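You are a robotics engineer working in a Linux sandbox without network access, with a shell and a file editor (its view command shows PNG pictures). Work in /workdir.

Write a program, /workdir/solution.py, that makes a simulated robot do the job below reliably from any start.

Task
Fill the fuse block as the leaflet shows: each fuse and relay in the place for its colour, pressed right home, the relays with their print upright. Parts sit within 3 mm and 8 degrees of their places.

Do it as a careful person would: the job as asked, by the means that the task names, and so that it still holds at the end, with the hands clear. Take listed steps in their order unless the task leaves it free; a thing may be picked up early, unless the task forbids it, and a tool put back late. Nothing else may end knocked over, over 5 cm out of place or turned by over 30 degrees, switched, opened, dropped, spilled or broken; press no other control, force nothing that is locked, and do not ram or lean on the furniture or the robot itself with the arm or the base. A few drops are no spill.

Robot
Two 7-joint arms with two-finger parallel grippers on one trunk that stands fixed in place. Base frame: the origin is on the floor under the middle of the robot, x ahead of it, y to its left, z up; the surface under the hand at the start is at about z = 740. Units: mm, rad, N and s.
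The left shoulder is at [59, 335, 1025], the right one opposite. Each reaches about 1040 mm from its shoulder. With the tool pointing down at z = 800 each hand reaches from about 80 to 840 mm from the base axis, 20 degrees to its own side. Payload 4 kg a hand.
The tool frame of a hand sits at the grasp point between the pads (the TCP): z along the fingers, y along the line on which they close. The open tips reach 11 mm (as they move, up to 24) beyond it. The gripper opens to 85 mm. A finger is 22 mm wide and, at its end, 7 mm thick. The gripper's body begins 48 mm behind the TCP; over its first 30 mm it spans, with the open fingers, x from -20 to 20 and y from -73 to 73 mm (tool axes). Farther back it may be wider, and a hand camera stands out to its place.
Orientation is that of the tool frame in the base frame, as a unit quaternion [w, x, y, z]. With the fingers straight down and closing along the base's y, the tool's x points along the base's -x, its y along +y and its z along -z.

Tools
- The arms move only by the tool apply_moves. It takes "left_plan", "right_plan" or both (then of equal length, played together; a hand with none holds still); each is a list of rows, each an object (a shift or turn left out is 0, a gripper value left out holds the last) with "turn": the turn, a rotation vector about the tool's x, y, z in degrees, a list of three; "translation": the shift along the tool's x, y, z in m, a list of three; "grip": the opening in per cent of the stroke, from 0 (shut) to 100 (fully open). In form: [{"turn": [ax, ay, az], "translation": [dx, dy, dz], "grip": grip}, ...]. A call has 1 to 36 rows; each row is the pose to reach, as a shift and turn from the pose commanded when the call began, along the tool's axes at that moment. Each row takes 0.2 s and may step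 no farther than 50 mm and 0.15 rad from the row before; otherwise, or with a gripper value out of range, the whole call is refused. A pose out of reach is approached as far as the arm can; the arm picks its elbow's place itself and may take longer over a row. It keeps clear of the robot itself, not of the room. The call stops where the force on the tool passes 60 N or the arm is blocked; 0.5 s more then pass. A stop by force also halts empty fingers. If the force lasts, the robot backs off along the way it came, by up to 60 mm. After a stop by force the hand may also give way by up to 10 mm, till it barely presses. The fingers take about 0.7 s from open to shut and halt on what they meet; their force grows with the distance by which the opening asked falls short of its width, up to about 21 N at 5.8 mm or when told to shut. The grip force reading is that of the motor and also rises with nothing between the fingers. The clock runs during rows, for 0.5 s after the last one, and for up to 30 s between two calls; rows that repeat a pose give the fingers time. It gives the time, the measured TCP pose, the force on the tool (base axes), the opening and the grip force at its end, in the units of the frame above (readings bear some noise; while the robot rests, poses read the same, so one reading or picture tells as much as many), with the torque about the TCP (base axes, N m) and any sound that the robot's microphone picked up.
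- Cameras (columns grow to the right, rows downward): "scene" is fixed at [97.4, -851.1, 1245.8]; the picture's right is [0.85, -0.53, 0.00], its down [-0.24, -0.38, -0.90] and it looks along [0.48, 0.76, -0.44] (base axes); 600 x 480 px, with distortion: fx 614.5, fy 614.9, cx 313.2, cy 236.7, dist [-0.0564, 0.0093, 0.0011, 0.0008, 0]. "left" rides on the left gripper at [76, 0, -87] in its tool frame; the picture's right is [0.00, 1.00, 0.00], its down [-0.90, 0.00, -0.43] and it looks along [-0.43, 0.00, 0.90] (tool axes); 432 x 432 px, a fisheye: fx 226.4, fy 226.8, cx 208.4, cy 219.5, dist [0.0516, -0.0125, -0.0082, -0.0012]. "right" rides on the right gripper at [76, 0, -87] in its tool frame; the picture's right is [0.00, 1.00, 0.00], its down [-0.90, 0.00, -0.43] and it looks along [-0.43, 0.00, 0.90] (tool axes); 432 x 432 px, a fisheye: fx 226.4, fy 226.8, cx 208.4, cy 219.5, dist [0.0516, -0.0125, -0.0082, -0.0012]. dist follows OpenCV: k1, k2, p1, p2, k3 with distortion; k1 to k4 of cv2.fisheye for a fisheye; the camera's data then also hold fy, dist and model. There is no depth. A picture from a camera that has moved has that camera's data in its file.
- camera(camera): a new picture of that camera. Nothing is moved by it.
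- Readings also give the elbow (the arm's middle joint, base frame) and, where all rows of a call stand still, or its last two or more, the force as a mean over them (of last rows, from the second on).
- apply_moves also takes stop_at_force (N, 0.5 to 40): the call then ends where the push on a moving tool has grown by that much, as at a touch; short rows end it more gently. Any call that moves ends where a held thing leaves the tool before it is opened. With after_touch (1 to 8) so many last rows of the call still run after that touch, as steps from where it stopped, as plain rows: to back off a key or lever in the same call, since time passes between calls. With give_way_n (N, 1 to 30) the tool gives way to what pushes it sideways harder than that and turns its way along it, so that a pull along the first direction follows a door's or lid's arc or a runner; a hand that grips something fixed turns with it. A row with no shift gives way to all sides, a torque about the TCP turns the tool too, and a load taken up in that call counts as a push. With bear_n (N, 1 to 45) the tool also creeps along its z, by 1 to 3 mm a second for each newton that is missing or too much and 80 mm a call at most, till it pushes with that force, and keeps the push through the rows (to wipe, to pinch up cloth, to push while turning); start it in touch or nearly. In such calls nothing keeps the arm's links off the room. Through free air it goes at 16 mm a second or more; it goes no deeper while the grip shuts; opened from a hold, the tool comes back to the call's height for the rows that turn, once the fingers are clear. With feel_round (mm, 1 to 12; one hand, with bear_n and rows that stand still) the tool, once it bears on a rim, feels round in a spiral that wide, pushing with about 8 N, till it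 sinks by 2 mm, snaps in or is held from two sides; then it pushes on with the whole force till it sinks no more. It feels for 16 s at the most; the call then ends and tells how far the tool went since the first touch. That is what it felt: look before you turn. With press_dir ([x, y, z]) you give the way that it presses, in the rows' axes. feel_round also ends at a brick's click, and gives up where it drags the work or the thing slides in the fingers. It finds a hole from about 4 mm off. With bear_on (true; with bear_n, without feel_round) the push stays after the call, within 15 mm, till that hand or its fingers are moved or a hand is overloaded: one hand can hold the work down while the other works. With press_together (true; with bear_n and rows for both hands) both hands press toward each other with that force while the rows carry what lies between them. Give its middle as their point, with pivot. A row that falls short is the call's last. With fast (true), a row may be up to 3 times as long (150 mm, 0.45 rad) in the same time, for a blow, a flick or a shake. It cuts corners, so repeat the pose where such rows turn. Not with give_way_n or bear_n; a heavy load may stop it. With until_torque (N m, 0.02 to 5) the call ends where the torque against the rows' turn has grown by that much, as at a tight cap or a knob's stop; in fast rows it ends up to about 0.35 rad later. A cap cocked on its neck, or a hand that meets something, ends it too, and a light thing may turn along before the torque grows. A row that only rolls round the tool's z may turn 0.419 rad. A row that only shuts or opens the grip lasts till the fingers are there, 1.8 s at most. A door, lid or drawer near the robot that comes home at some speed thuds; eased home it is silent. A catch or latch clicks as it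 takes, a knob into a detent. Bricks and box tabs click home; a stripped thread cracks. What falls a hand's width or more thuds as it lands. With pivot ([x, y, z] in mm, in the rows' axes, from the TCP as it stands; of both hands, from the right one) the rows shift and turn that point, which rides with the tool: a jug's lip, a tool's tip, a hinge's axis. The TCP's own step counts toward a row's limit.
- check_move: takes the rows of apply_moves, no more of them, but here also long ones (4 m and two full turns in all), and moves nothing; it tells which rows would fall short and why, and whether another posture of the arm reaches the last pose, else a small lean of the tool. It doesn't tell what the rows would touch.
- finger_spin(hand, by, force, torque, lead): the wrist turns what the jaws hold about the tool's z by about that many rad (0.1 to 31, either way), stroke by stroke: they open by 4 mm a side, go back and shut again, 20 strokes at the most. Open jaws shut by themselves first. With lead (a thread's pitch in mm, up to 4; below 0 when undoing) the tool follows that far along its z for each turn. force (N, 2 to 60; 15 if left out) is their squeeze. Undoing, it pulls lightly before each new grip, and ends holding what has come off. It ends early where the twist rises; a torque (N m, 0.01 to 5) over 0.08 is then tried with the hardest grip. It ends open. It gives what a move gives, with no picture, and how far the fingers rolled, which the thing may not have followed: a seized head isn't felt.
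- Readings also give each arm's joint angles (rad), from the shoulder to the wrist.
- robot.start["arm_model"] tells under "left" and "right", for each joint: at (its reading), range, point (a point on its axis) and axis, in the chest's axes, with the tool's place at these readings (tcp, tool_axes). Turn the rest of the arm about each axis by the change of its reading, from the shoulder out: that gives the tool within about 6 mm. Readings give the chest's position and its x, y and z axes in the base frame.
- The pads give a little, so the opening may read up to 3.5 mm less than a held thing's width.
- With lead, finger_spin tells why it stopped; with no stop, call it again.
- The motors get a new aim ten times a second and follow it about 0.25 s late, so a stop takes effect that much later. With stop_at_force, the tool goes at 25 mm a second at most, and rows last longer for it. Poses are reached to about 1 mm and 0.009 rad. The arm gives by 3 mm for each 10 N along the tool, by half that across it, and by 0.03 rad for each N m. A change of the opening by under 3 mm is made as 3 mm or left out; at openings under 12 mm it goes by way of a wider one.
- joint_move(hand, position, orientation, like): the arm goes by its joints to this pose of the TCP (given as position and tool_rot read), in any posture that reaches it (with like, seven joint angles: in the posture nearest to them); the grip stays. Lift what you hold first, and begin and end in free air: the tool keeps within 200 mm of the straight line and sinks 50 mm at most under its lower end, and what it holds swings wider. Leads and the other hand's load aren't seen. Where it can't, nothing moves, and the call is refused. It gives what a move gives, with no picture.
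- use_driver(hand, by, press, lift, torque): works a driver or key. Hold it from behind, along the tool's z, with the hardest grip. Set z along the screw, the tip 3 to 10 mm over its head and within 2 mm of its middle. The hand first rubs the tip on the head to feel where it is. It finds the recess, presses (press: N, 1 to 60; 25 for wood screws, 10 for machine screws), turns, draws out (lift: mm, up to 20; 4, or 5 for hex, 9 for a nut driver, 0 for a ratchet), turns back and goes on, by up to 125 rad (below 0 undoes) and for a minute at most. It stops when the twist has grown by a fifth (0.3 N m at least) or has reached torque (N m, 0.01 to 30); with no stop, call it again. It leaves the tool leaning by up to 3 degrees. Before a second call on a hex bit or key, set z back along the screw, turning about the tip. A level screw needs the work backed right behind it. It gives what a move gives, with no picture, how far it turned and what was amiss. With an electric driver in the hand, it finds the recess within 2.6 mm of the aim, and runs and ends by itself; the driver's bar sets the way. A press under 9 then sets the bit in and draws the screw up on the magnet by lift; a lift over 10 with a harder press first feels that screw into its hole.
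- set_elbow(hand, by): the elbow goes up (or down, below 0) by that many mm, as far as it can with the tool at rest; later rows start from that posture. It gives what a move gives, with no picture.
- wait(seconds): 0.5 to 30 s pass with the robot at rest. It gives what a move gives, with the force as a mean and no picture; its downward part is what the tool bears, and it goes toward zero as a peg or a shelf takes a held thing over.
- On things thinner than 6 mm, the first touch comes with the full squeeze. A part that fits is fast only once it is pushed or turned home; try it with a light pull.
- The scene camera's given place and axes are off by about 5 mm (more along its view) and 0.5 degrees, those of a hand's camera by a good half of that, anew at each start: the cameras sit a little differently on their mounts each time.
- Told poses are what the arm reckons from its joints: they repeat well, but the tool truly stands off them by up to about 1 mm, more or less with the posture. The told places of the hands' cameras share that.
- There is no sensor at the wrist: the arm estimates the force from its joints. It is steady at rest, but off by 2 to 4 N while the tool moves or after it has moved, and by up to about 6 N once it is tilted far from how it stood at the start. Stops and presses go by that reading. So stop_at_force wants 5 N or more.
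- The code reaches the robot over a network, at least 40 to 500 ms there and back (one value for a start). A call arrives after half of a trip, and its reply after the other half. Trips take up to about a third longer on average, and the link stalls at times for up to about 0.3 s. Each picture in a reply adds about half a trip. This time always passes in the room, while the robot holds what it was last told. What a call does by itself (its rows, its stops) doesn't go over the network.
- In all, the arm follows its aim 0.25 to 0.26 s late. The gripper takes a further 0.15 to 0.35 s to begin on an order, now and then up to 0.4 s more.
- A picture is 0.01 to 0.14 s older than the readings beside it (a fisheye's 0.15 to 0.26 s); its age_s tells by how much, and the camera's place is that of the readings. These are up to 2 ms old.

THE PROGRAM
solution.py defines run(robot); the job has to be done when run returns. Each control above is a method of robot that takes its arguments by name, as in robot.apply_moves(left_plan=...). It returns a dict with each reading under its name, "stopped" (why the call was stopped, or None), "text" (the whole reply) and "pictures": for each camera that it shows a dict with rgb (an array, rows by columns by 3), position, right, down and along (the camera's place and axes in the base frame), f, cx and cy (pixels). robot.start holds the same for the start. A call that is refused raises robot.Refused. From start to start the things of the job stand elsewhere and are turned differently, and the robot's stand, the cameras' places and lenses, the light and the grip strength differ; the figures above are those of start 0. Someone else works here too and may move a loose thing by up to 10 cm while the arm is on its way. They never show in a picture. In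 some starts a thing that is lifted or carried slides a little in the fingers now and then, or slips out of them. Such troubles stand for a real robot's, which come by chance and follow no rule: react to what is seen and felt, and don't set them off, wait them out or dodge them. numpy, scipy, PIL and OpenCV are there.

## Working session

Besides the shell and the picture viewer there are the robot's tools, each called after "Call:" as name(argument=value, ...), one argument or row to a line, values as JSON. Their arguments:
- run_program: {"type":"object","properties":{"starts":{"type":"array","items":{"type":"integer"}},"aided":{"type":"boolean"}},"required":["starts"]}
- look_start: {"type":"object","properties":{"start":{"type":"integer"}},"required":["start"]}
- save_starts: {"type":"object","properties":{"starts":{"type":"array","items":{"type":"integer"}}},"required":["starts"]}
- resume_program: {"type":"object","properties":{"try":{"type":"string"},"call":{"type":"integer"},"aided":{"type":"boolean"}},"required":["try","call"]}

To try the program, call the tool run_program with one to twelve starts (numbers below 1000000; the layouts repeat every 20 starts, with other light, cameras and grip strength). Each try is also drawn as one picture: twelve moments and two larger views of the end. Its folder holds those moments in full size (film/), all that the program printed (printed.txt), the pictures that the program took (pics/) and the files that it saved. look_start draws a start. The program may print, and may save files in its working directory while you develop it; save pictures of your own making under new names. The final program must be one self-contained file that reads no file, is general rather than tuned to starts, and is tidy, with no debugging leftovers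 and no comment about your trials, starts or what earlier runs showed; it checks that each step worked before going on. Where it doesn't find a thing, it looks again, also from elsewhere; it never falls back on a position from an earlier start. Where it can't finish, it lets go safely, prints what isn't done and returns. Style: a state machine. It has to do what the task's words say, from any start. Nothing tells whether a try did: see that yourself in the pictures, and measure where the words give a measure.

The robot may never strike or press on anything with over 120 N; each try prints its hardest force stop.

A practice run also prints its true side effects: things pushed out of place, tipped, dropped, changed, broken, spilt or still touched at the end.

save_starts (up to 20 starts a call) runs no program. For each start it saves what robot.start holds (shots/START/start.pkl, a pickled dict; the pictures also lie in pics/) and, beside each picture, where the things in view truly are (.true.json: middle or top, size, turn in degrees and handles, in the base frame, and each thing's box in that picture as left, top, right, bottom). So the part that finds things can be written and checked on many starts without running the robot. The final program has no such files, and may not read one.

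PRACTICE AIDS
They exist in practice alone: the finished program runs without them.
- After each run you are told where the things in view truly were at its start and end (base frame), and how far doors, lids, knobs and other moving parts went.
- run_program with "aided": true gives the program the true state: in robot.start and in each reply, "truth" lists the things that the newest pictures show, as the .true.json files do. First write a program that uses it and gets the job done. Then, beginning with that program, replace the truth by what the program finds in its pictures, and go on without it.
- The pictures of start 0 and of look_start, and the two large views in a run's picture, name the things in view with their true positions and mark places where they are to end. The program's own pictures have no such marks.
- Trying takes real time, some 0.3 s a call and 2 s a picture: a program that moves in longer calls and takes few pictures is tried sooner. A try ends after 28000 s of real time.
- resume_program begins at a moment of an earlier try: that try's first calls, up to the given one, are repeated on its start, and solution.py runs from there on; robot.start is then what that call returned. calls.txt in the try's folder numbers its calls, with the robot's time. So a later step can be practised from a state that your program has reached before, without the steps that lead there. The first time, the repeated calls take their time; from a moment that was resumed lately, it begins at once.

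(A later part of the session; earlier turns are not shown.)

```bash
cd /workdir && cat src/p6_job.py | head -420
```

```text
# ------------------------------------------------------------------ the job

# Places in the block's frame.
MEETING = np.array([-115.0, 0.0, 28.0])
WORK_AREA = ((-236, 230), (-490, 610))
TABLE_AREA = ((-238, 290), (-496, 660))
MEETING_SLOPE = 30.0
SEAT_HEIGHT = {"fuse": 10.2, "relay": 12.6}
PIN_LENGTH = 12.5
DRAG_PUSH = 10.0
PUSH = 25.0
FIRM_PUSH = 36.0
# Where the pins are set down beside their slots' reckoned place, at one attempt after another.
AIMS = [(0, 0, 0), (0, 0, 0), (3.5, 0, 0), (-3.5, 0, 0), (0, 3.5, 0), (0, -3.5, 0)]
MOST_SETBACKS = 14
MOST_SURVEYS = 3
MOST_STEPS = 700


class Job:
    """The state machine. Each state is a method that does one step, checks it and returns the next state."""

    def __init__(self, robot):
        readings = dict(robot.start)
        self.arms = {hand: Arm(robot, hand, readings) for hand in HANDS}
        self.block = self.sheet = self.block_views = None
        self.blocks, self.tints = {}, {}
        self.offsets = {hand: np.zeros(3) for hand in HANDS}
        self.plan, self.todo, self.put_off, self.filled = [], [], [], {}
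        self.parts, self.stands, self.doubted, self.drags = [], [], [], []
        self.socket = self.part = self.grasp = None
        self.holder = self.held = self.last_place = None
        self.setbacks = self.misses = self.surveys = 0
        self.pressed = False

    def run(self):
        state = self.find_block
        for _ in range(MOST_STEPS):
            try:
                state = state()
            except Trouble as trouble:
                print(f"{state.__name__}: {trouble}")
                self.setbacks += 1
                state = self.recover
            if not state or self.setbacks > MOST_SETBACKS:
                break
        self.finish()

    # ---- what is known

    @property
    def table(self):
        return self.block.pos[2] - BLOCK_HEIGHT

    def over_block(self, x, y, z, camera_heading=0):
        return self.block * Pose([x, y, z], downward(camera_heading))

    def seat(self, socket, hand=None):
        """Pose of a part that is home in this socket, as that hand reckons it."""
        kind, middle = SOCKETS[socket]
        return self.blocks.get(hand, self.block) * Pose(middle + UP * SEAT_HEIGHT[kind], PINS_DOWN)

    def inserting(self, socket):
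        """The hands that reach this socket with ease, or else the nearer one."""
        tool = Pose(self.seat(socket).pos + UP * 45, downward(0))
        stretch = {hand: arm.chain.stretch(tool) for hand, arm in self.arms.items()}
        return [hand for hand in HANDS if stretch[hand] <= max(EASY_STRETCH + 8, min(stretch.values()))]

    def low_solids(self):
        """The block with what is in it, and the stands."""
        seated = [Part(colour, self.seat(socket)) for socket, colour in self.filled.items()]
        return ([(self.block, box) for box in BLOCK_BOXES] + solids_of(seated)
                + [(pose, model.body) for model, pose in self.stands])

    def fixed_solids(self):
        return self.low_solids() + [(self.sheet, SHEET_BOX)]

    def loose_solids(self, but=None):
        return solids_of(part for part in self.parts if part is not but)

    def best_grasp(self, part):
        """The cheapest way to get this part on its way to the socket in work; None if there is none."""
        fixed, loose = self.fixed_solids(), self.loose_solids(but=part)
        grasps = plan_grasps(part, self.arms, self.inserting(self.socket), fixed + loose, self.table)
        tried = [way for place, way in self.drags if np.linalg.norm(place - part.pose.pos) < 10]
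        return (min(grasps, key=lambda grasp: grasp.cost, default=None)
                or plan_drag(part, self.arms, fixed, loose, self.is_handy, tried))

    def is_handy(self, place):
        """Whether this place is well within the work area, and well within an arm's reach."""
        tools = [Pose(place + UP * 20 + 15 * level(way), downward(0)) for way in range(0, 360, 90)]
        return (box_distance(self.block.local(place)[:2], WORK_AREA) < -35
                and any(all(map(arm.reaches, tools)) for arm in self.arms.values()))

    def meeting_rots(self, taker):
        """The tool's orientations at the meeting place: of the hand that holds the head, and of the other."""
        ahead = self.block.rot[:, 0]
        along = self.block.rot @ about("x", SIDE[taker] * MEETING_SLOPE) @ (0, -SIDE[taker], 0)
        down = SIDE[taker] * np.cross(ahead, along)
        return np.array([ahead, np.cross(along, ahead), along]).T, np.array([along, np.cross(down, along), down]).T

    def tick_off(self):
        """Count the socket in work as filled and return the next state."""
        self.todo.remove((self.socket, self.part.colour))
        self.filled[self.socket] = self.part.colour
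        self.setbacks = self.misses = self.surveys = 0
        self.pressed = False
        return self.choose

    # ---- looking

    def view_from(self, arm, pose, opening=STROKE):
        arm.go(arm.chain.within_reach(pose), opening)
        return arm.look()

    def sight(self, view):
        return Sight(view, self.tints[view.hand], self.block)

    def sights_of_held(self, *views):
        """Sights of the held part, leaving out what the holder's nearer finger hides from the other camera."""
        arm = self.holder
        if arm.opening < 4:
            raise Trouble("the part has slipped out of the fingers")
        for view in views:
            if view.hand != arm.hand:
                nearer = np.sign(arm.pose.local(view.camera.pos)[1])
                view.cover(arm.pose, [box for box in finger_boxes(arm.opening) if nearer * sum(box[1]) > 0])
        return [self.sight(view) for view in views]

    def look_over(self, hand, x_range, y_range):
        """Sights that cover a part of the table, given in the block's frame. They vary with each new attempt."""
        def spread(low, high):
            return np.linspace(low, high, math.ceil(abs(high - low) / 140) + 1)

        arm, sights = self.working(hand), []
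        height = 100 - 15 * ((self.surveys + self.setbacks // 2) % 2)
        for index, y in enumerate(spread(*np.add(y_range, (60, -60))[::SIDE[hand]])):
            beside_leaflet = abs(y - self.block.local(self.sheet.pos)[1]) > 320
            xs = spread(*np.clip(np.add(x_range, (35, -170)), -200, 120 if beside_leaflet else 60))
            sights += [self.sight(self.view_from(arm, self.over_block(x, y, height))) for x in xs[::(-1) ** index]]
        return sights

    def take_stock(self, sights, ranges, with_stands):
        """Replace what is known of a part of the table by what these sights show."""
        area = plane_grid(self.block * Pose([0, 0, -BLOCK_HEIGHT]), *ranges, 2.0)
        if with_stands:
            self.stands = find_stands(sights, area)
        wanted = box_distance(self.sheet.local(area), SHEET_BOX) > 0
        for socket in self.filled:
            wanted &= box_distance(self.seat(socket).local(area) * (1, 1, 0), PARTS[SOCKETS[socket][0]].body) > 4
        counts = collections.Counter(colour for _, colour in self.todo)
        found = [part for part in find_parts(sights, area, wanted, counts, self.table, self.doubted)
                 if box_distance(self.block.local(part.pose.pos), BLOCK_BOXES[0]) > part.size.min() / 2 - 5
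                 and all(np.linalg.norm(part.pose.pos - self.seat(socket).pos) > 8 for socket in self.filled)]
        elsewhere = [part for part in self.parts if box_distance(self.block.local(part.pose.pos)[:2], ranges) > -10]
        self.parts = best_parts(found + elsewhere, counts)

    # ---- handling

    def park(self, hand):
        arm = self.arms[hand]
        spot = self.over_block(-130, 410 * SIDE[hand], 110)
        if self.block.local(arm.aim.pos)[1] * SIDE[hand] < 380 or arm.headroom(arm.aim) < 30:
            arm.go(arm.chain.within_reach(Pose(spot.pos, arm.aim.rot) if arm.aim.rot[2, 2] < -0.85 else spot))

    def working(self, hand):
        """This hand's arm, once the other one is out of its way."""
        self.park(OTHER[hand])
        return self.arms[hand]

    def take(self, arm, pose):
        """Shut the fingers on the part, which is at this pose, and check that they hold it. Return its pose in the tool."""
        held = arm.pose.inverse() * pose
        across = int(np.argmax(np.abs(held.rot[1])))
        if abs(arm.grip(0) - self.part.size[across]) > 3.5:
            self.doubted.append(pose.pos)
            raise Trouble(f"the fingers shut to {arm.opening} mm on the {self.part}")
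        square = turned_onto(held.rot[:, across], [0, np.sign(held.rot[1, across]), 0])
        return Pose(held.pos * (1, 0, 1), square @ held.rot)

    def hold(self, arm, held):
        """Note that this arm holds the part, at this pose in its tool's frame."""
        self.holder, self.held = arm, held
        arm.load = list(held(self.part.model.outline))

    def carry(self, tool):
        """Bring the hand that holds the part to this pose."""
        self.working(self.holder.hand).carry(tool, Ground(self.low_solids() + self.loose_solids(), self.table))

    def let_go(self):
        arm, self.holder = self.holder, None
        arm.load = []
        arm.grip(arm.opening + 9)

    def push_home(self):
        """Press on the part in the socket in work with the shut fingers; tell whether it is felt right home."""
        arm = self.working(self.inserting(self.socket)[0])
        top = self.seat(self.socket, arm.hand).pos + UP * self.part.size[2] / 2
        tool = Pose(top + UP * tip_reach(0), self.block.rot @ downward(0))
        self.last_place = top
        arm.go(tool.shifted(UP * 25), opening=0)
        felt = arm.feel_down(tool, 4)
        if felt and felt < tool.pos[2] + 8:
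            arm.bear(FIRM_PUSH)
        proud = arm.pose.pos[2] - tool.pos[2]
        arm.rise(60)
        note("pressed", proud)
        return abs(proud) < 3

    # ---- states

    def find_block(self):
        """Find the block in the pictures, then feel the height of its top."""
        arm = self.arms["right"]
        block = find_block([each.look() for each in self.arms.values()], NOMINAL_TABLE)
        for x, y in ((430, -100), (430, 40), (430, -300), (320, -100)):
            if block:
                break
            block = find_block([self.view_from(arm, Pose([x, y, NOMINAL_TABLE + 220], downward(0)))], NOMINAL_TABLE)
        if not block:
            raise Trouble("the block wasn't found")
        self.block = block
        for each in self.arms.values():
            each.front, each.middle = block.pos[0] + 45, block.pos[1]
        views = [self.view_from(self.working("right"), self.over_block(-60, -30, 140 - 20 * (self.setbacks % 3)))]
        rough = find_block(views, NOMINAL_TABLE)
        block = rough and fit_block(views, rough, range(len(SOCKETS)), reach=6)
        if not block:
            raise Trouble("the block's sockets weren't found")
        self.block = block
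        arm.go(self.over_block(0, -83, 50), opening=0)
        felt = arm.feel_down(self.over_block(0, -83, tip_reach(0)), 19)
        if not felt:
            raise Trouble("the block's top wasn't felt")
        self.block = block.at_height(felt - tip_reach(0))
        for each in self.arms.values():
            each.table = self.table
        arm.rise(40)
        return self.calibrate

    def calibrate(self):
        """Measure a hand camera's mounting, and the block's place as that arm reckons it."""
        hand = "left" if self.sheet else "right"
        arm, side = self.working(hand), SIDE[hand]
        poses = [(-60, 60 * side, 70, 0), (-60, -10 * side, 130, 0),
                 (0, 100 * side, 140, -90 * side), (0, 130 * side, 80, -90 * side), (-10, 30 * side, 75, -90 * side)]
        views = [self.view_from(arm, self.over_block(*pose).shifted([-12 * (self.setbacks % 3), 0, 0])) for pose in poses]
        block = self.block
        for reach in (12, 3):
            fitted = fit_block(views, block, range(len(SOCKETS)), arm.mount_error, reach)
            if not fitted:
                raise Trouble(f"the {hand} camera shows too few sockets")
            block, arm.mount_error = fitted
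            for view in views:
                view.correct(arm.mount_error)
        self.block = self.blocks[hand] = block
        self.tints[hand] = table_tint(views, block)
        self.block_views = views
        return self.survey if self.sheet else self.read_leaflet

    def read_leaflet(self):
        """Read which colour goes into which socket, and in what order."""
        arm, views = self.arms["right"], list(self.block_views)
        sheet = find_leaflet(views, self.block)
        middle = self.block.local(sheet.pos)[1] if sheet else 0.0
        for x, ys in ((90, (60, -70, -200)), (70, (-260, -130, 0, 130))):
            tilted = about("y", -35) @ downward(90)
            views += [self.view_from(arm, self.block * Pose([x, middle + y, 150], tilted)) for y in ys]
            sheet = find_leaflet(views[2:], self.block)
            plan = sheet and read_leaflet(views[5:], sheet)
            if plan:
                self.sheet, self.plan, self.todo = sheet, plan, list(plan)
                print("to fill:", ", ".join(f"{socket} {colour}" for socket, colour in plan))
                return self.calibrate
        raise Trouble("the leaflet couldn't be read")

    def survey(self):
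        """Look over the whole table for the stands and the loose parts."""
        x_range, (low, high) = ranges = TABLE_AREA if self.surveys > 1 else WORK_AREA
        sights = self.look_over("left", x_range, (30, high - 60)) + self.look_over("right", x_range, (low, 20))
        self.take_stock(sights, ranges, with_stands=True)
        return self.choose

    def search(self):
        """Look around the place where the part in work was last seen or held."""
        middle = self.block.local(self.last_place)
        ranges = [np.clip(middle[axis] + np.array([-140, 140]), *TABLE_AREA[axis]) for axis in (0, 1)]
        hand = min(HANDS, key=lambda hand: self.arms[hand].chain.stretch(Pose(self.last_place, downward(0))))
        self.take_stock(self.look_over(hand, *ranges), ranges, with_stands=False)
        return self.choose

    def choose(self):
        """Take the leaflet's next step: its socket that is harder to reach, and the handiest part for that."""
        if not self.todo:
            return self.check_all
        colour = self.todo[0][1]
        sockets = [socket for socket, wanted in self.todo if wanted == colour]
        parts = [part for part in self.parts if part.colour == colour]
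        for socket, part in itertools.product(sockets, parts):
            in_slots = part.pins[2] < -0.9 and np.linalg.norm(part.pose.pos - self.seat(socket).pos - 2 * UP) < 6
            if in_slots and not self.pressed:
                self.socket, self.part = socket, part
                self.parts.remove(part)
                return self.press
        self.socket = min(sockets, key=lambda socket: len(self.inserting(socket)))
        options = [(grasp, part) for part in parts if (grasp := self.best_grasp(part))]
        if options:
            self.grasp, self.part = min(options, key=lambda option: option[0].cost + (option[1].score < SURE_SCORE))
            return self.approach
        print(f"no {colour} {kind_of(colour)} is known that can be taken")
        if self.surveys:
            self.doubted = []
        self.surveys += 1
        return self.survey if self.surveys <= MOST_SURVEYS else self.pass_over

    def pass_over(self):
        """Go on without the step that can't be done now. It is tried once more at the end."""
        step = self.todo.pop(0)
        if step not in self.put_off:
            self.put_off.append(step)
            self.todo.append(step)
        self.setbacks = self.surveys = 0
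        return self.choose

    def approach(self):
        """Look at the part from close by, to see that it is still there and exactly how it lies."""
        grasp = self.grasp
        self.last_place = self.part.pose.pos
        arm = self.working(grasp.hand)
        above = grasp.tool.shifted(UP * 50)
        first = viewpoint_beside(above, grasp.opening, arm, self.fixed_solids() + self.loose_solids(but=self.part))
        sights = [self.sight(self.view_from(arm, first, grasp.opening))]
        arm.move(above)
        sights.append(self.sight(arm.look()))
        part = confirm_part(self.part, sights, self.table)
        if not part:
            self.doubted.append(self.last_place)
            raise Trouble(f"the {self.part} isn't where it was")
        self.parts[self.parts.index(self.part)] = part
        self.part, self.grasp = part, self.best_grasp(part)
        if not self.grasp:
            raise Trouble(f"there is no room to take the {part}")
        if self.grasp.hand != grasp.hand or np.linalg.norm(self.grasp.tool.pos - grasp.tool.pos) > 25:
            return self.approach
        start = self.grasp.tool.shifted(-40 * self.grasp.tool.rot[:, 2])
        (arm.move if turn_between(arm.aim, start) < 20 else arm.go)(start, opening=self.grasp.opening)
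        return self.drag if self.grasp.use == "drag" else self.pick

    def pick(self):
        """Go down over the part, grip it and lift it."""
        grasp, arm = self.grasp, self.arms[self.grasp.hand]
        arm.touch(grasp.tool)
        if np.linalg.norm(arm.pose.pos - grasp.tool.pos) > 2.5:
            raise Trouble("the fingers didn't get down beside the part")
        self.hold(arm, self.take(arm, self.part.pose))
        self.parts.remove(self.part)
        arm.draw_back(25)
        if grasp.use == "insert":
            return self.show if self.part.kind == "relay" else self.insert
        return self.hand_over if grasp.use == "pass" else self.lay_down

    def drag(self):
        """Slide the part out of a tight place under the shut fingers."""
        drag, arm = self.grasp, self.arms[self.grasp.hand]
        felt = arm.feel_down(drag.tool, 6)
        if not felt:
            self.doubted.append(self.part.pose.pos)
            raise Trouble(f"the {self.part} wasn't felt")
        if felt > drag.tool.pos[2] + 7:
            raise Trouble("the fingers met something on their way down")
        start = arm.pose.pos
        self.drags.append((self.part.pose.pos, heading(drag.shifts[:3][-1])))
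        arm.bear(DRAG_PUSH, *map(arm.aim.shifted, drag.shifts))
        slid = arm.pose.pos - start
        if slid[2] < -6:
            raise Trouble(f"the fingers slid off the {self.part}")
        arm.rise(55)
        self.part.pose = self.part.pose.shifted(slid * (1, 1, 0))
        return self.choose

    def lay_down(self):
        """Lay the part on a free place in front of the block, where both hands reach it.

        A part that would be left on its edge or on its head is tilted, so that it comes to lie flat.
        """
        arm = self.holder
        pins_down = self.held.rot[2, 2]
        upright = pins_down > -0.8 if self.part.kind == "relay" else abs(self.held.rot[2, 1]) > 0.8
        rot = downward(180 * (self.held.rot[0, 2] < -0.8))
        if not upright:
            rot = rot @ (about("x", 35) if self.part.kind == "fuse" else about("y", 58))
        lowest = (np.vstack([self.held(self.part.model.outline), hand_points(round(arm.opening) + 9)]) @ rot[2]).min()
        spots = plane_grid(self.block * Pose([0, 0, -BLOCK_HEIGHT]), (-160, -100), (-160, 160), 10.0).reshape(-1, 3)
        rooms = clearance(spots[:, None] + UP * 4, self.fixed_solids() + self.loose_solids())
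        stretch = np.array([max(each.chain.stretch(Pose(spot + UP * 60, downward(0))) for each in self.arms.values())
                            for spot in spots])
        distance = np.linalg.norm(spots - self.block(MEETING), axis=1)
        spot = spots[np.argmax(rooms - 0.5 * (stretch - 660).clip(0) - 0.05 * distance)]
        tool = Pose(spot - (rot @ self.held.pos) * (1, 1, 0) - UP * lowest, rot)
        self.carry(tool.shifted(UP * 30))
        arm.touch(tool.shifted(UP * 0.5), 6)
        self.part.pose, self.last_place = arm.pose * self.held, spot
        self.let_go()
        arm.draw_back(50)
        if not upright or abs(pins_down) > 0.3:
            return self.search
        self.parts.append(self.part)
        return self.choose

    def hand_over(self):
        """The other hand takes the part by its head."""
        giver, taker = self.holder, self.arms[OTHER[self.holder.hand]]
        taker_rot, giver_rot = self.meeting_rots(taker.hand)
        self.last_place = meeting = self.block(MEETING)
        width = self.part.size[1]
        self.carry(Pose(meeting - giver_rot @ self.held.pos, giver_rot))
        taker.go(Pose(meeting - 220 * taker_rot[:, 2], taker_rot))
        taker.move(Pose(meeting - 75 * taker_rot[:, 2], taker_rot), opening=width + 14)
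```

```bash
cd /workdir && sed -n 420,560p src/p6_job.py; cat src/p5_plan.py
```

```text
        taker.move(Pose(meeting - 75 * taker_rot[:, 2], taker_rot), opening=width + 14)
        self.hold(giver, fit_held(self.part, giver.pose, self.held, self.sights_of_held(taker.look(), giver.look())))
        pose = giver.pose * self.held
        if pose.rot[:, 2] @ taker_rot[:, 2] < math.cos(math.radians(18)):
            return self.lay_down
        rot = turned_onto(taker_rot[:, 2], pose.rot[:, 2]) @ taker_rot
        tool = Pose(pose.pos + rot[:, 2] * (HEAD_DEPTH - tip_reach(width)), rot)
        for aside in (0, 2.5, -2.5):
            goal = tool.shifted(aside * rot[:, 0])
            taker.move(goal.shifted(-26 * rot[:, 2]))
            if not taker.touch(goal, 7) or np.linalg.norm(taker.pose.pos - goal.pos) < 2:
                break
        else:
            raise Trouble("the hands didn't meet")
        held = self.take(taker, pose)
        self.let_go()
        self.hold(taker, held)
        giver.draw_back(35)
        return self.inspect

    def show(self):
        """Hold the part out under the other hand's camera."""
        holder, viewer = self.holder, self.arms[OTHER[self.holder.hand]]
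        holder_rot, viewer_rot = self.meeting_rots(holder.hand)
        self.last_place = meeting = self.block(MEETING)
        self.carry(Pose(meeting - holder_rot @ self.held.pos, holder_rot))
        viewer.go(Pose(meeting - 60 * viewer_rot[:, 2] + (0, 130 * SIDE[viewer.hand], 20), viewer_rot))
        viewer.move(Pose(meeting - 60 * viewer_rot[:, 2], viewer_rot), opening=45)
        return self.inspect

    def inspect(self):
        """See how the part sits in the fingers that hold its head, and which way round a relay is."""
        holder, viewer = self.holder, self.arms[OTHER[self.holder.hand]]
        first = viewer.look()
        viewer.move(viewer.aim * Pose([40, 0, 25]))
        sights = self.sights_of_held(first, viewer.look())
        held = fit_held(self.part, holder.pose, self.held, sights)
        if self.part.kind == "relay":
            roll = find_roll(self.part, holder.pose * held, sights, 0.06 * (self.misses % 3))
            held = held * Pose(rot=about("z", roll))
        self.hold(holder, held)
        return self.insert if held.rot[2, 2] > math.cos(math.radians(20)) else self.lay_down

    def insert(self):
        """Feel the pins into their slots and push. The part is let go only once it has gone in."""
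        arm = self.holder
        if self.part.kind == "fuse" and self.held.rot[0, 0] < 0:
            self.hold(arm, self.held * Pose(rot=about("z", 180)))
        seat = self.seat(self.socket, arm.hand)
        home = seat.shifted(self.offsets[arm.hand]) * self.held.inverse()
        start = home.shifted(UP * (PIN_LENGTH + 4) + AIMS[self.misses % len(AIMS)])
        self.last_place, self.pressed = seat.pos, False
        self.carry(start.shifted(UP * 6))
        arm.move(start)
        snapped = "snap" in arm.bear(PUSH, feel_round=4).get("heard", "")
        if snapped:
            self.offsets[arm.hand] += 0.5 * (arm.pose.pos - home.pos) * (1, 1, 0)
        elif arm.pose.pos[2] > home.pos[2] + 7:
            print(f"the {self.part} didn't go into its socket")
            self.misses += 1
            self.setbacks += 1
            arm.rise(45)
            return self.show if self.misses % 3 else self.lay_down
        self.let_go()
        arm.rise(55)
        return self.verify if snapped else self.press

    def verify(self):
        """See that the part that has snapped home stands in its socket; in doubt, feel for it."""
        arm = min(self.arms.values(), key=lambda arm: np.linalg.norm(arm.pose.pos - self.last_place))
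        self.part.pose = self.seat(self.socket, arm.hand)
        seated = is_seated(self.part, self.sight(arm.look()), self.blocks[arm.hand], self.socket)
        return self.tick_off() if seated else self.press

    def press(self):
        """Press the part right home."""
        self.pressed = True
        if not self.push_home():
            raise Trouble(f"the {self.part} isn't home")
        return self.tick_off()

    def check_all(self):
        """Look over the filled block once more, and feel for each part that isn't plainly seen in its socket."""
        sights = [self.sight(self.view_from(self.working(hand), self.over_block(-70, y, 75)))
                  for hand, y in (("left", 87), ("left", 10), ("right", -83))]
        for socket, colour in list(self.filled.items()):
            sight = min(sights, key=lambda sight: np.linalg.norm(sight.view.camera.pos - self.seat(socket).pos))
            self.socket, self.part = socket, Part(colour, self.seat(socket, sight.view.hand))
            if not is_seated(self.part, sight, self.blocks[sight.view.hand], socket) and not self.push_home():
                self.todo.append((socket, self.filled.pop(socket)))
                raise Trouble(f"the {self.part} is no longer home")
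        return None

    def recover(self):
        """Free the hands, put down what is held, and look again."""
        if self.holder and self.holder.grip(0) < 4:
            self.last_place = self.holder.pose.at_height(self.table).pos
            self.let_go()
        for arm in sorted(self.arms.values(), key=lambda arm: arm is self.holder):
            if arm.headroom(arm.pose) < 10:
                if arm is not self.holder and arm.squeeze > 10:
                    arm.grip(arm.opening + 9)
                arm.aim = arm.pose
                arm.draw_back(55)
        if len(self.blocks) < 2:
            return self.find_block
        if self.holder:
            return self.lay_down
        if not self.todo:
            return self.check_all
        return self.survey if self.setbacks % 4 == 0 or self.last_place is None else self.search

    def finish(self):
        """Put down what is still held, take the hands clear and tell what isn't done."""
        steps = [self.lay_down] if self.holder else []
        steps += [functools.partial(self.park, hand) for hand in HANDS if self.block]
        for step in steps:
            try:
                step()
            except Trouble as trouble:
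                print(f"finish: {trouble}")
        missing = [f"the {colour} {kind_of(colour)} of socket {socket}" for socket, colour in self.plan if socket not in self.filled]
        if not self.plan:
            print("not done: the block and its leaflet weren't made out, so nothing is filled")
        elif missing:
            print("not done:", ", ".join(missing))
        else:
            print("done: every socket is filled")


def run(robot):
    Job(robot).run()


# ------------------------------------------------------------------ grasps

SHEET_BOX = ((0, 310), (-214, 214), (-60, 4))
# What a grasp leads to, and what that costs: a part held by its head goes into its socket, one held by its sides is
# passed to the other hand, and any other is shifted to a free place first.
USES = {"insert": 0.0, "pass": 1.0, "shift": 6.0, "drag": 12.0}
HEAD_DEPTH = 4.2
DRAG_STEP = 8.0


class Grasp(NamedTuple):
    cost: float
    use: str
    hand: str
    tool: Pose
    opening: float
    shifts: tuple = ()


def clearance(points, solids):
    """Least distance of each set of points from the solids, each given as a pose and a box."""
    least = np.full(points.shape[:-2], 50.0)
    low, high = points.reshape(-1, *points.shape[-2:]).min(0), points.reshape(-1, *points.shape[-2:]).max(0)
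    for pose, box in solids:
        near = box_distance(pose.local((low + high) / 2), box) < 50 + np.linalg.norm(high - low, axis=1) / 2
        if near.any():
            least = np.minimum(least, box_distance(pose.local(points[..., near, :]), box).min(-1))
    return least


def solids_of(parts):
    return [(part.pose, box) for part in parts for box in (part.model.body, part.model.pin_box)]


def ways_to_hold(part):
    """The tool's orientations for taking a part from above, with the part's axes that it closes and comes along."""
    along = int(np.argmax(np.abs(part.pose.rot[2])))
    down = -part.pose.rot[:, along] * np.sign(part.pose.rot[2, along])
    closing = {0: [1], 1: [0], 2: [1] if part.kind == "fuse" else [0, 1]}[along]
    for across, sign in itertools.product(closing, (1, -1)):
        ahead = np.cross(sign * part.pose.rot[:, across], down)
        aligned = np.array([ahead, np.cross(down, ahead), down]).T
        yield downward(heading(ahead)) if -down[2] > math.cos(math.radians(8)) else aligned, across, along


def fit_fingers(part, rot, across, along, solids, table):
    """Cost, pose and opening of the best grasp with this orientation that has room; None if none has."""
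    width, half_height = part.size[across], part.size[along] / 2
    deepest = min(HEAD_DEPTH, half_height - 1.2)
    toward_pins = round(part.pins @ rot[:, 0])
    best = None
    for gap in (12, 7):
        options = np.array([(ahead, aside, depth) for ahead in np.arange(-6, 7, 3.0) * (0.5 + 0.5 * abs(toward_pins)) + 3 * toward_pins
                            for aside in (0, gap / 2 - 3, 3 - gap / 2) for depth in deepest - np.array([0, 1.5, 3])
                            if depth + half_height > 5])
        places = part.pose.pos + (options - (0, 0, tip_reach(width))) @ rot.T
        room = clearance(places[:, None] + hand_points(width + gap) @ rot.T, solids)
        lowest = places[:, 2] + (hand_points(width) @ rot.T)[:, 2].min() - table
        costs = (0.35 * (5 - room).clip(0) + 0.1 * (12 - gap) + 0.5 * (deepest - options[:, 2])
                 + 0.08 * np.abs(options[:, 0] - 6 * toward_pins) + 0.1 * np.abs(options[:, 1]))
        costs[(room < 1.2) | (lowest < 0.8)] = math.inf
        if costs.min() < (best[0] if best else math.inf):
            best = (float(costs.min()), Pose(places[costs.argmin()], rot), width + gap)
    return best


def plan_grasps(part, arms, inserting, solids, table):
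    """The grasps of a part that have room and are in reach; inserting names the hands that reach its socket."""
    for rot, across, along in ways_to_hold(part):
        fitted = fit_fingers(part, rot, across, along, solids, table)
        for hand, arm in arms.items() if fitted else ():
            cost, tool, opening = fitted
            stretch = arm.chain.stretch(tool.shifted(UP * 45))
            use = "shift"
            if part.pins @ rot[:, 2] > 0.9 and hand in inserting:
                use = "insert"
            elif part.pins @ rot[:, 0] > 0.9 and OTHER[hand] in inserting and (across == 0 or part.kind == "relay"):
                use = "pass"
            if arm.reaches(tool):
                awkward = stretch / 2000 + 0.05 * max(0, stretch - EASY_STRETCH) + abs(heading(rot[:, 0])) / 900
                yield Grasp(USES[use] + cost + awkward, use, hand, tool, opening)


def viewpoint_beside(above, opening, arm, solids):
    """A pose for a second view of a part, from which the hand comes freely to the pose above the part."""
    points = above(hand_points(opening))
    for turn in (180, 135, -135, 90, -90):
        shift = UP * 8 + 55 * level(heading(above.rot[:, 0]) + turn)
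        rooms = clearance(points + np.linspace(0, 1, 6)[:, None, None] * shift, solids)
        if rooms.min() > min(10, rooms[0] - 1) and arm.chain.spans(above.shifted(shift)):
            return above.shifted(shift)
    return above.shifted(UP * 40)


def fingers_on_top(part, arms, solids):
    """An arm and its tool's pose with the shut fingers on top of a part; it leans where it can't stand upright."""
    top = part.pose.pos + UP * (part.size @ np.abs(part.pose.rot[2]) / 2)
    leans = [np.zeros(3)] + [0.35 * level(way) for way in range(0, 360, 45)]
    options, costs = [], []
    for lean, turn in itertools.product(leans, range(0, 360, 90)):
        rot = from_rotvec(lean) @ downward(heading(part.pins) + turn)
        points = hand_points(0) @ rot.T
        contact = points[points[:, 2] < points[:, 2].min() + 1].mean(0)
        for off in [np.zeros(3)] + [4 * level(way) for way in range(0, 360, 90)]:
            tool = Pose(top + off - contact, rot)
            arm = min(arms.values(), key=lambda arm: (not arm.reaches(tool), arm.chain.stretch(tool)))
            options.append((arm, tool))
            costs.append(100 * (not arm.reaches(tool)) + 3 * lean.any() + 0.8 * off.any() + abs(heading(rot[:, 0])) / 400)
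    rooms = clearance(np.array([tool(hand_points(0)) for _, tool in options]), solids)
    return options[np.argmin(costs - np.minimum(rooms, 5) + 10 * (rooms < 1))]


def has_room(part, solids):
    """Whether the part could be taken with room to spare, and with its pins toward the camera if it lies."""
    return any(clearance(Pose(part.pose.pos - rot[:, 2] * tip_reach(30), rot)(hand_points(part.size[across] + 12)), solids) > 6
               for rot, across, _ in ways_to_hold(part) if part.pins @ rot[:, 0] > -0.5)


def plan_drag(part, arms, fixed, loose, is_handy, tried):
    """The cheapest way to slide a part under the shut fingers to a place where it can be grasped; None if there is none.

    At a cost it may brush past fixed things, push other loose parts along or go a way that was tried in vain.
    """
    shape = part.pose(np.vstack([surface_points(box, 4.0) for box in (part.model.body, part.model.pin_box)]))
    arm, tool = fingers_on_top(part, arms, fixed + loose)
    fingers, overlap = tool(hand_points(0)), max(0, -clearance(shape, fixed))
    guide = heading(min(fixed, key=lambda solid: clearance(shape, [solid]))[0].rot[:, 0])
    axes = DRAG_STEP * about("z", guide)[:, :2]

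    @functools.cache
    def toll(cell):
        shift = axes @ cell
        brush, push = (max(0, -clearance(shape + shift, some)) for some in (fixed, loose))
        if (math.hypot(*cell) > 22 or brush > overlap + 3.5 or clearance(fingers + shift, fixed) < 0.5
                or not arm.reaches(tool.shifted(shift))):
            return math.inf
        return 0.1 + 0.25 * brush + 0.08 * push + 0.5 * sum(abs(wrap(heading(shift) - way)) < 40 for way in tried)

    queue, reached = [(0.0, [(0, 0)], (0, 0))], set()
    while queue:
        cost, cells, last_step = heapq.heappop(queue)
        if cells[-1] in reached:
            continue
        reached.add(cells[-1])
        moved = Part(part.colour, part.pose.shifted(axes @ cells[-1]))
        if (len(cells) > 2 and is_handy(moved.pose.pos) and clearance(shape + axes @ cells[-1], fixed) > 0
                and has_room(moved, fixed + loose)):
            return Grasp(USES["drag"] + cost, "drag", arm.hand, tool, 0.0, tuple(axes @ cell for cell in cells[1:]))
        for step in itertools.product((-1, 0, 1), repeat=2):
            cell = (cells[-1][0] + step[0], cells[-1][1] + step[1])
            if cell not in reached and toll(cell) < math.inf:
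                more = toll(cell) * math.hypot(*step) + 0.05 * math.dist(step, last_step)
                heapq.heappush(queue, (cost + more, [*cells, cell], step))
    return None
```

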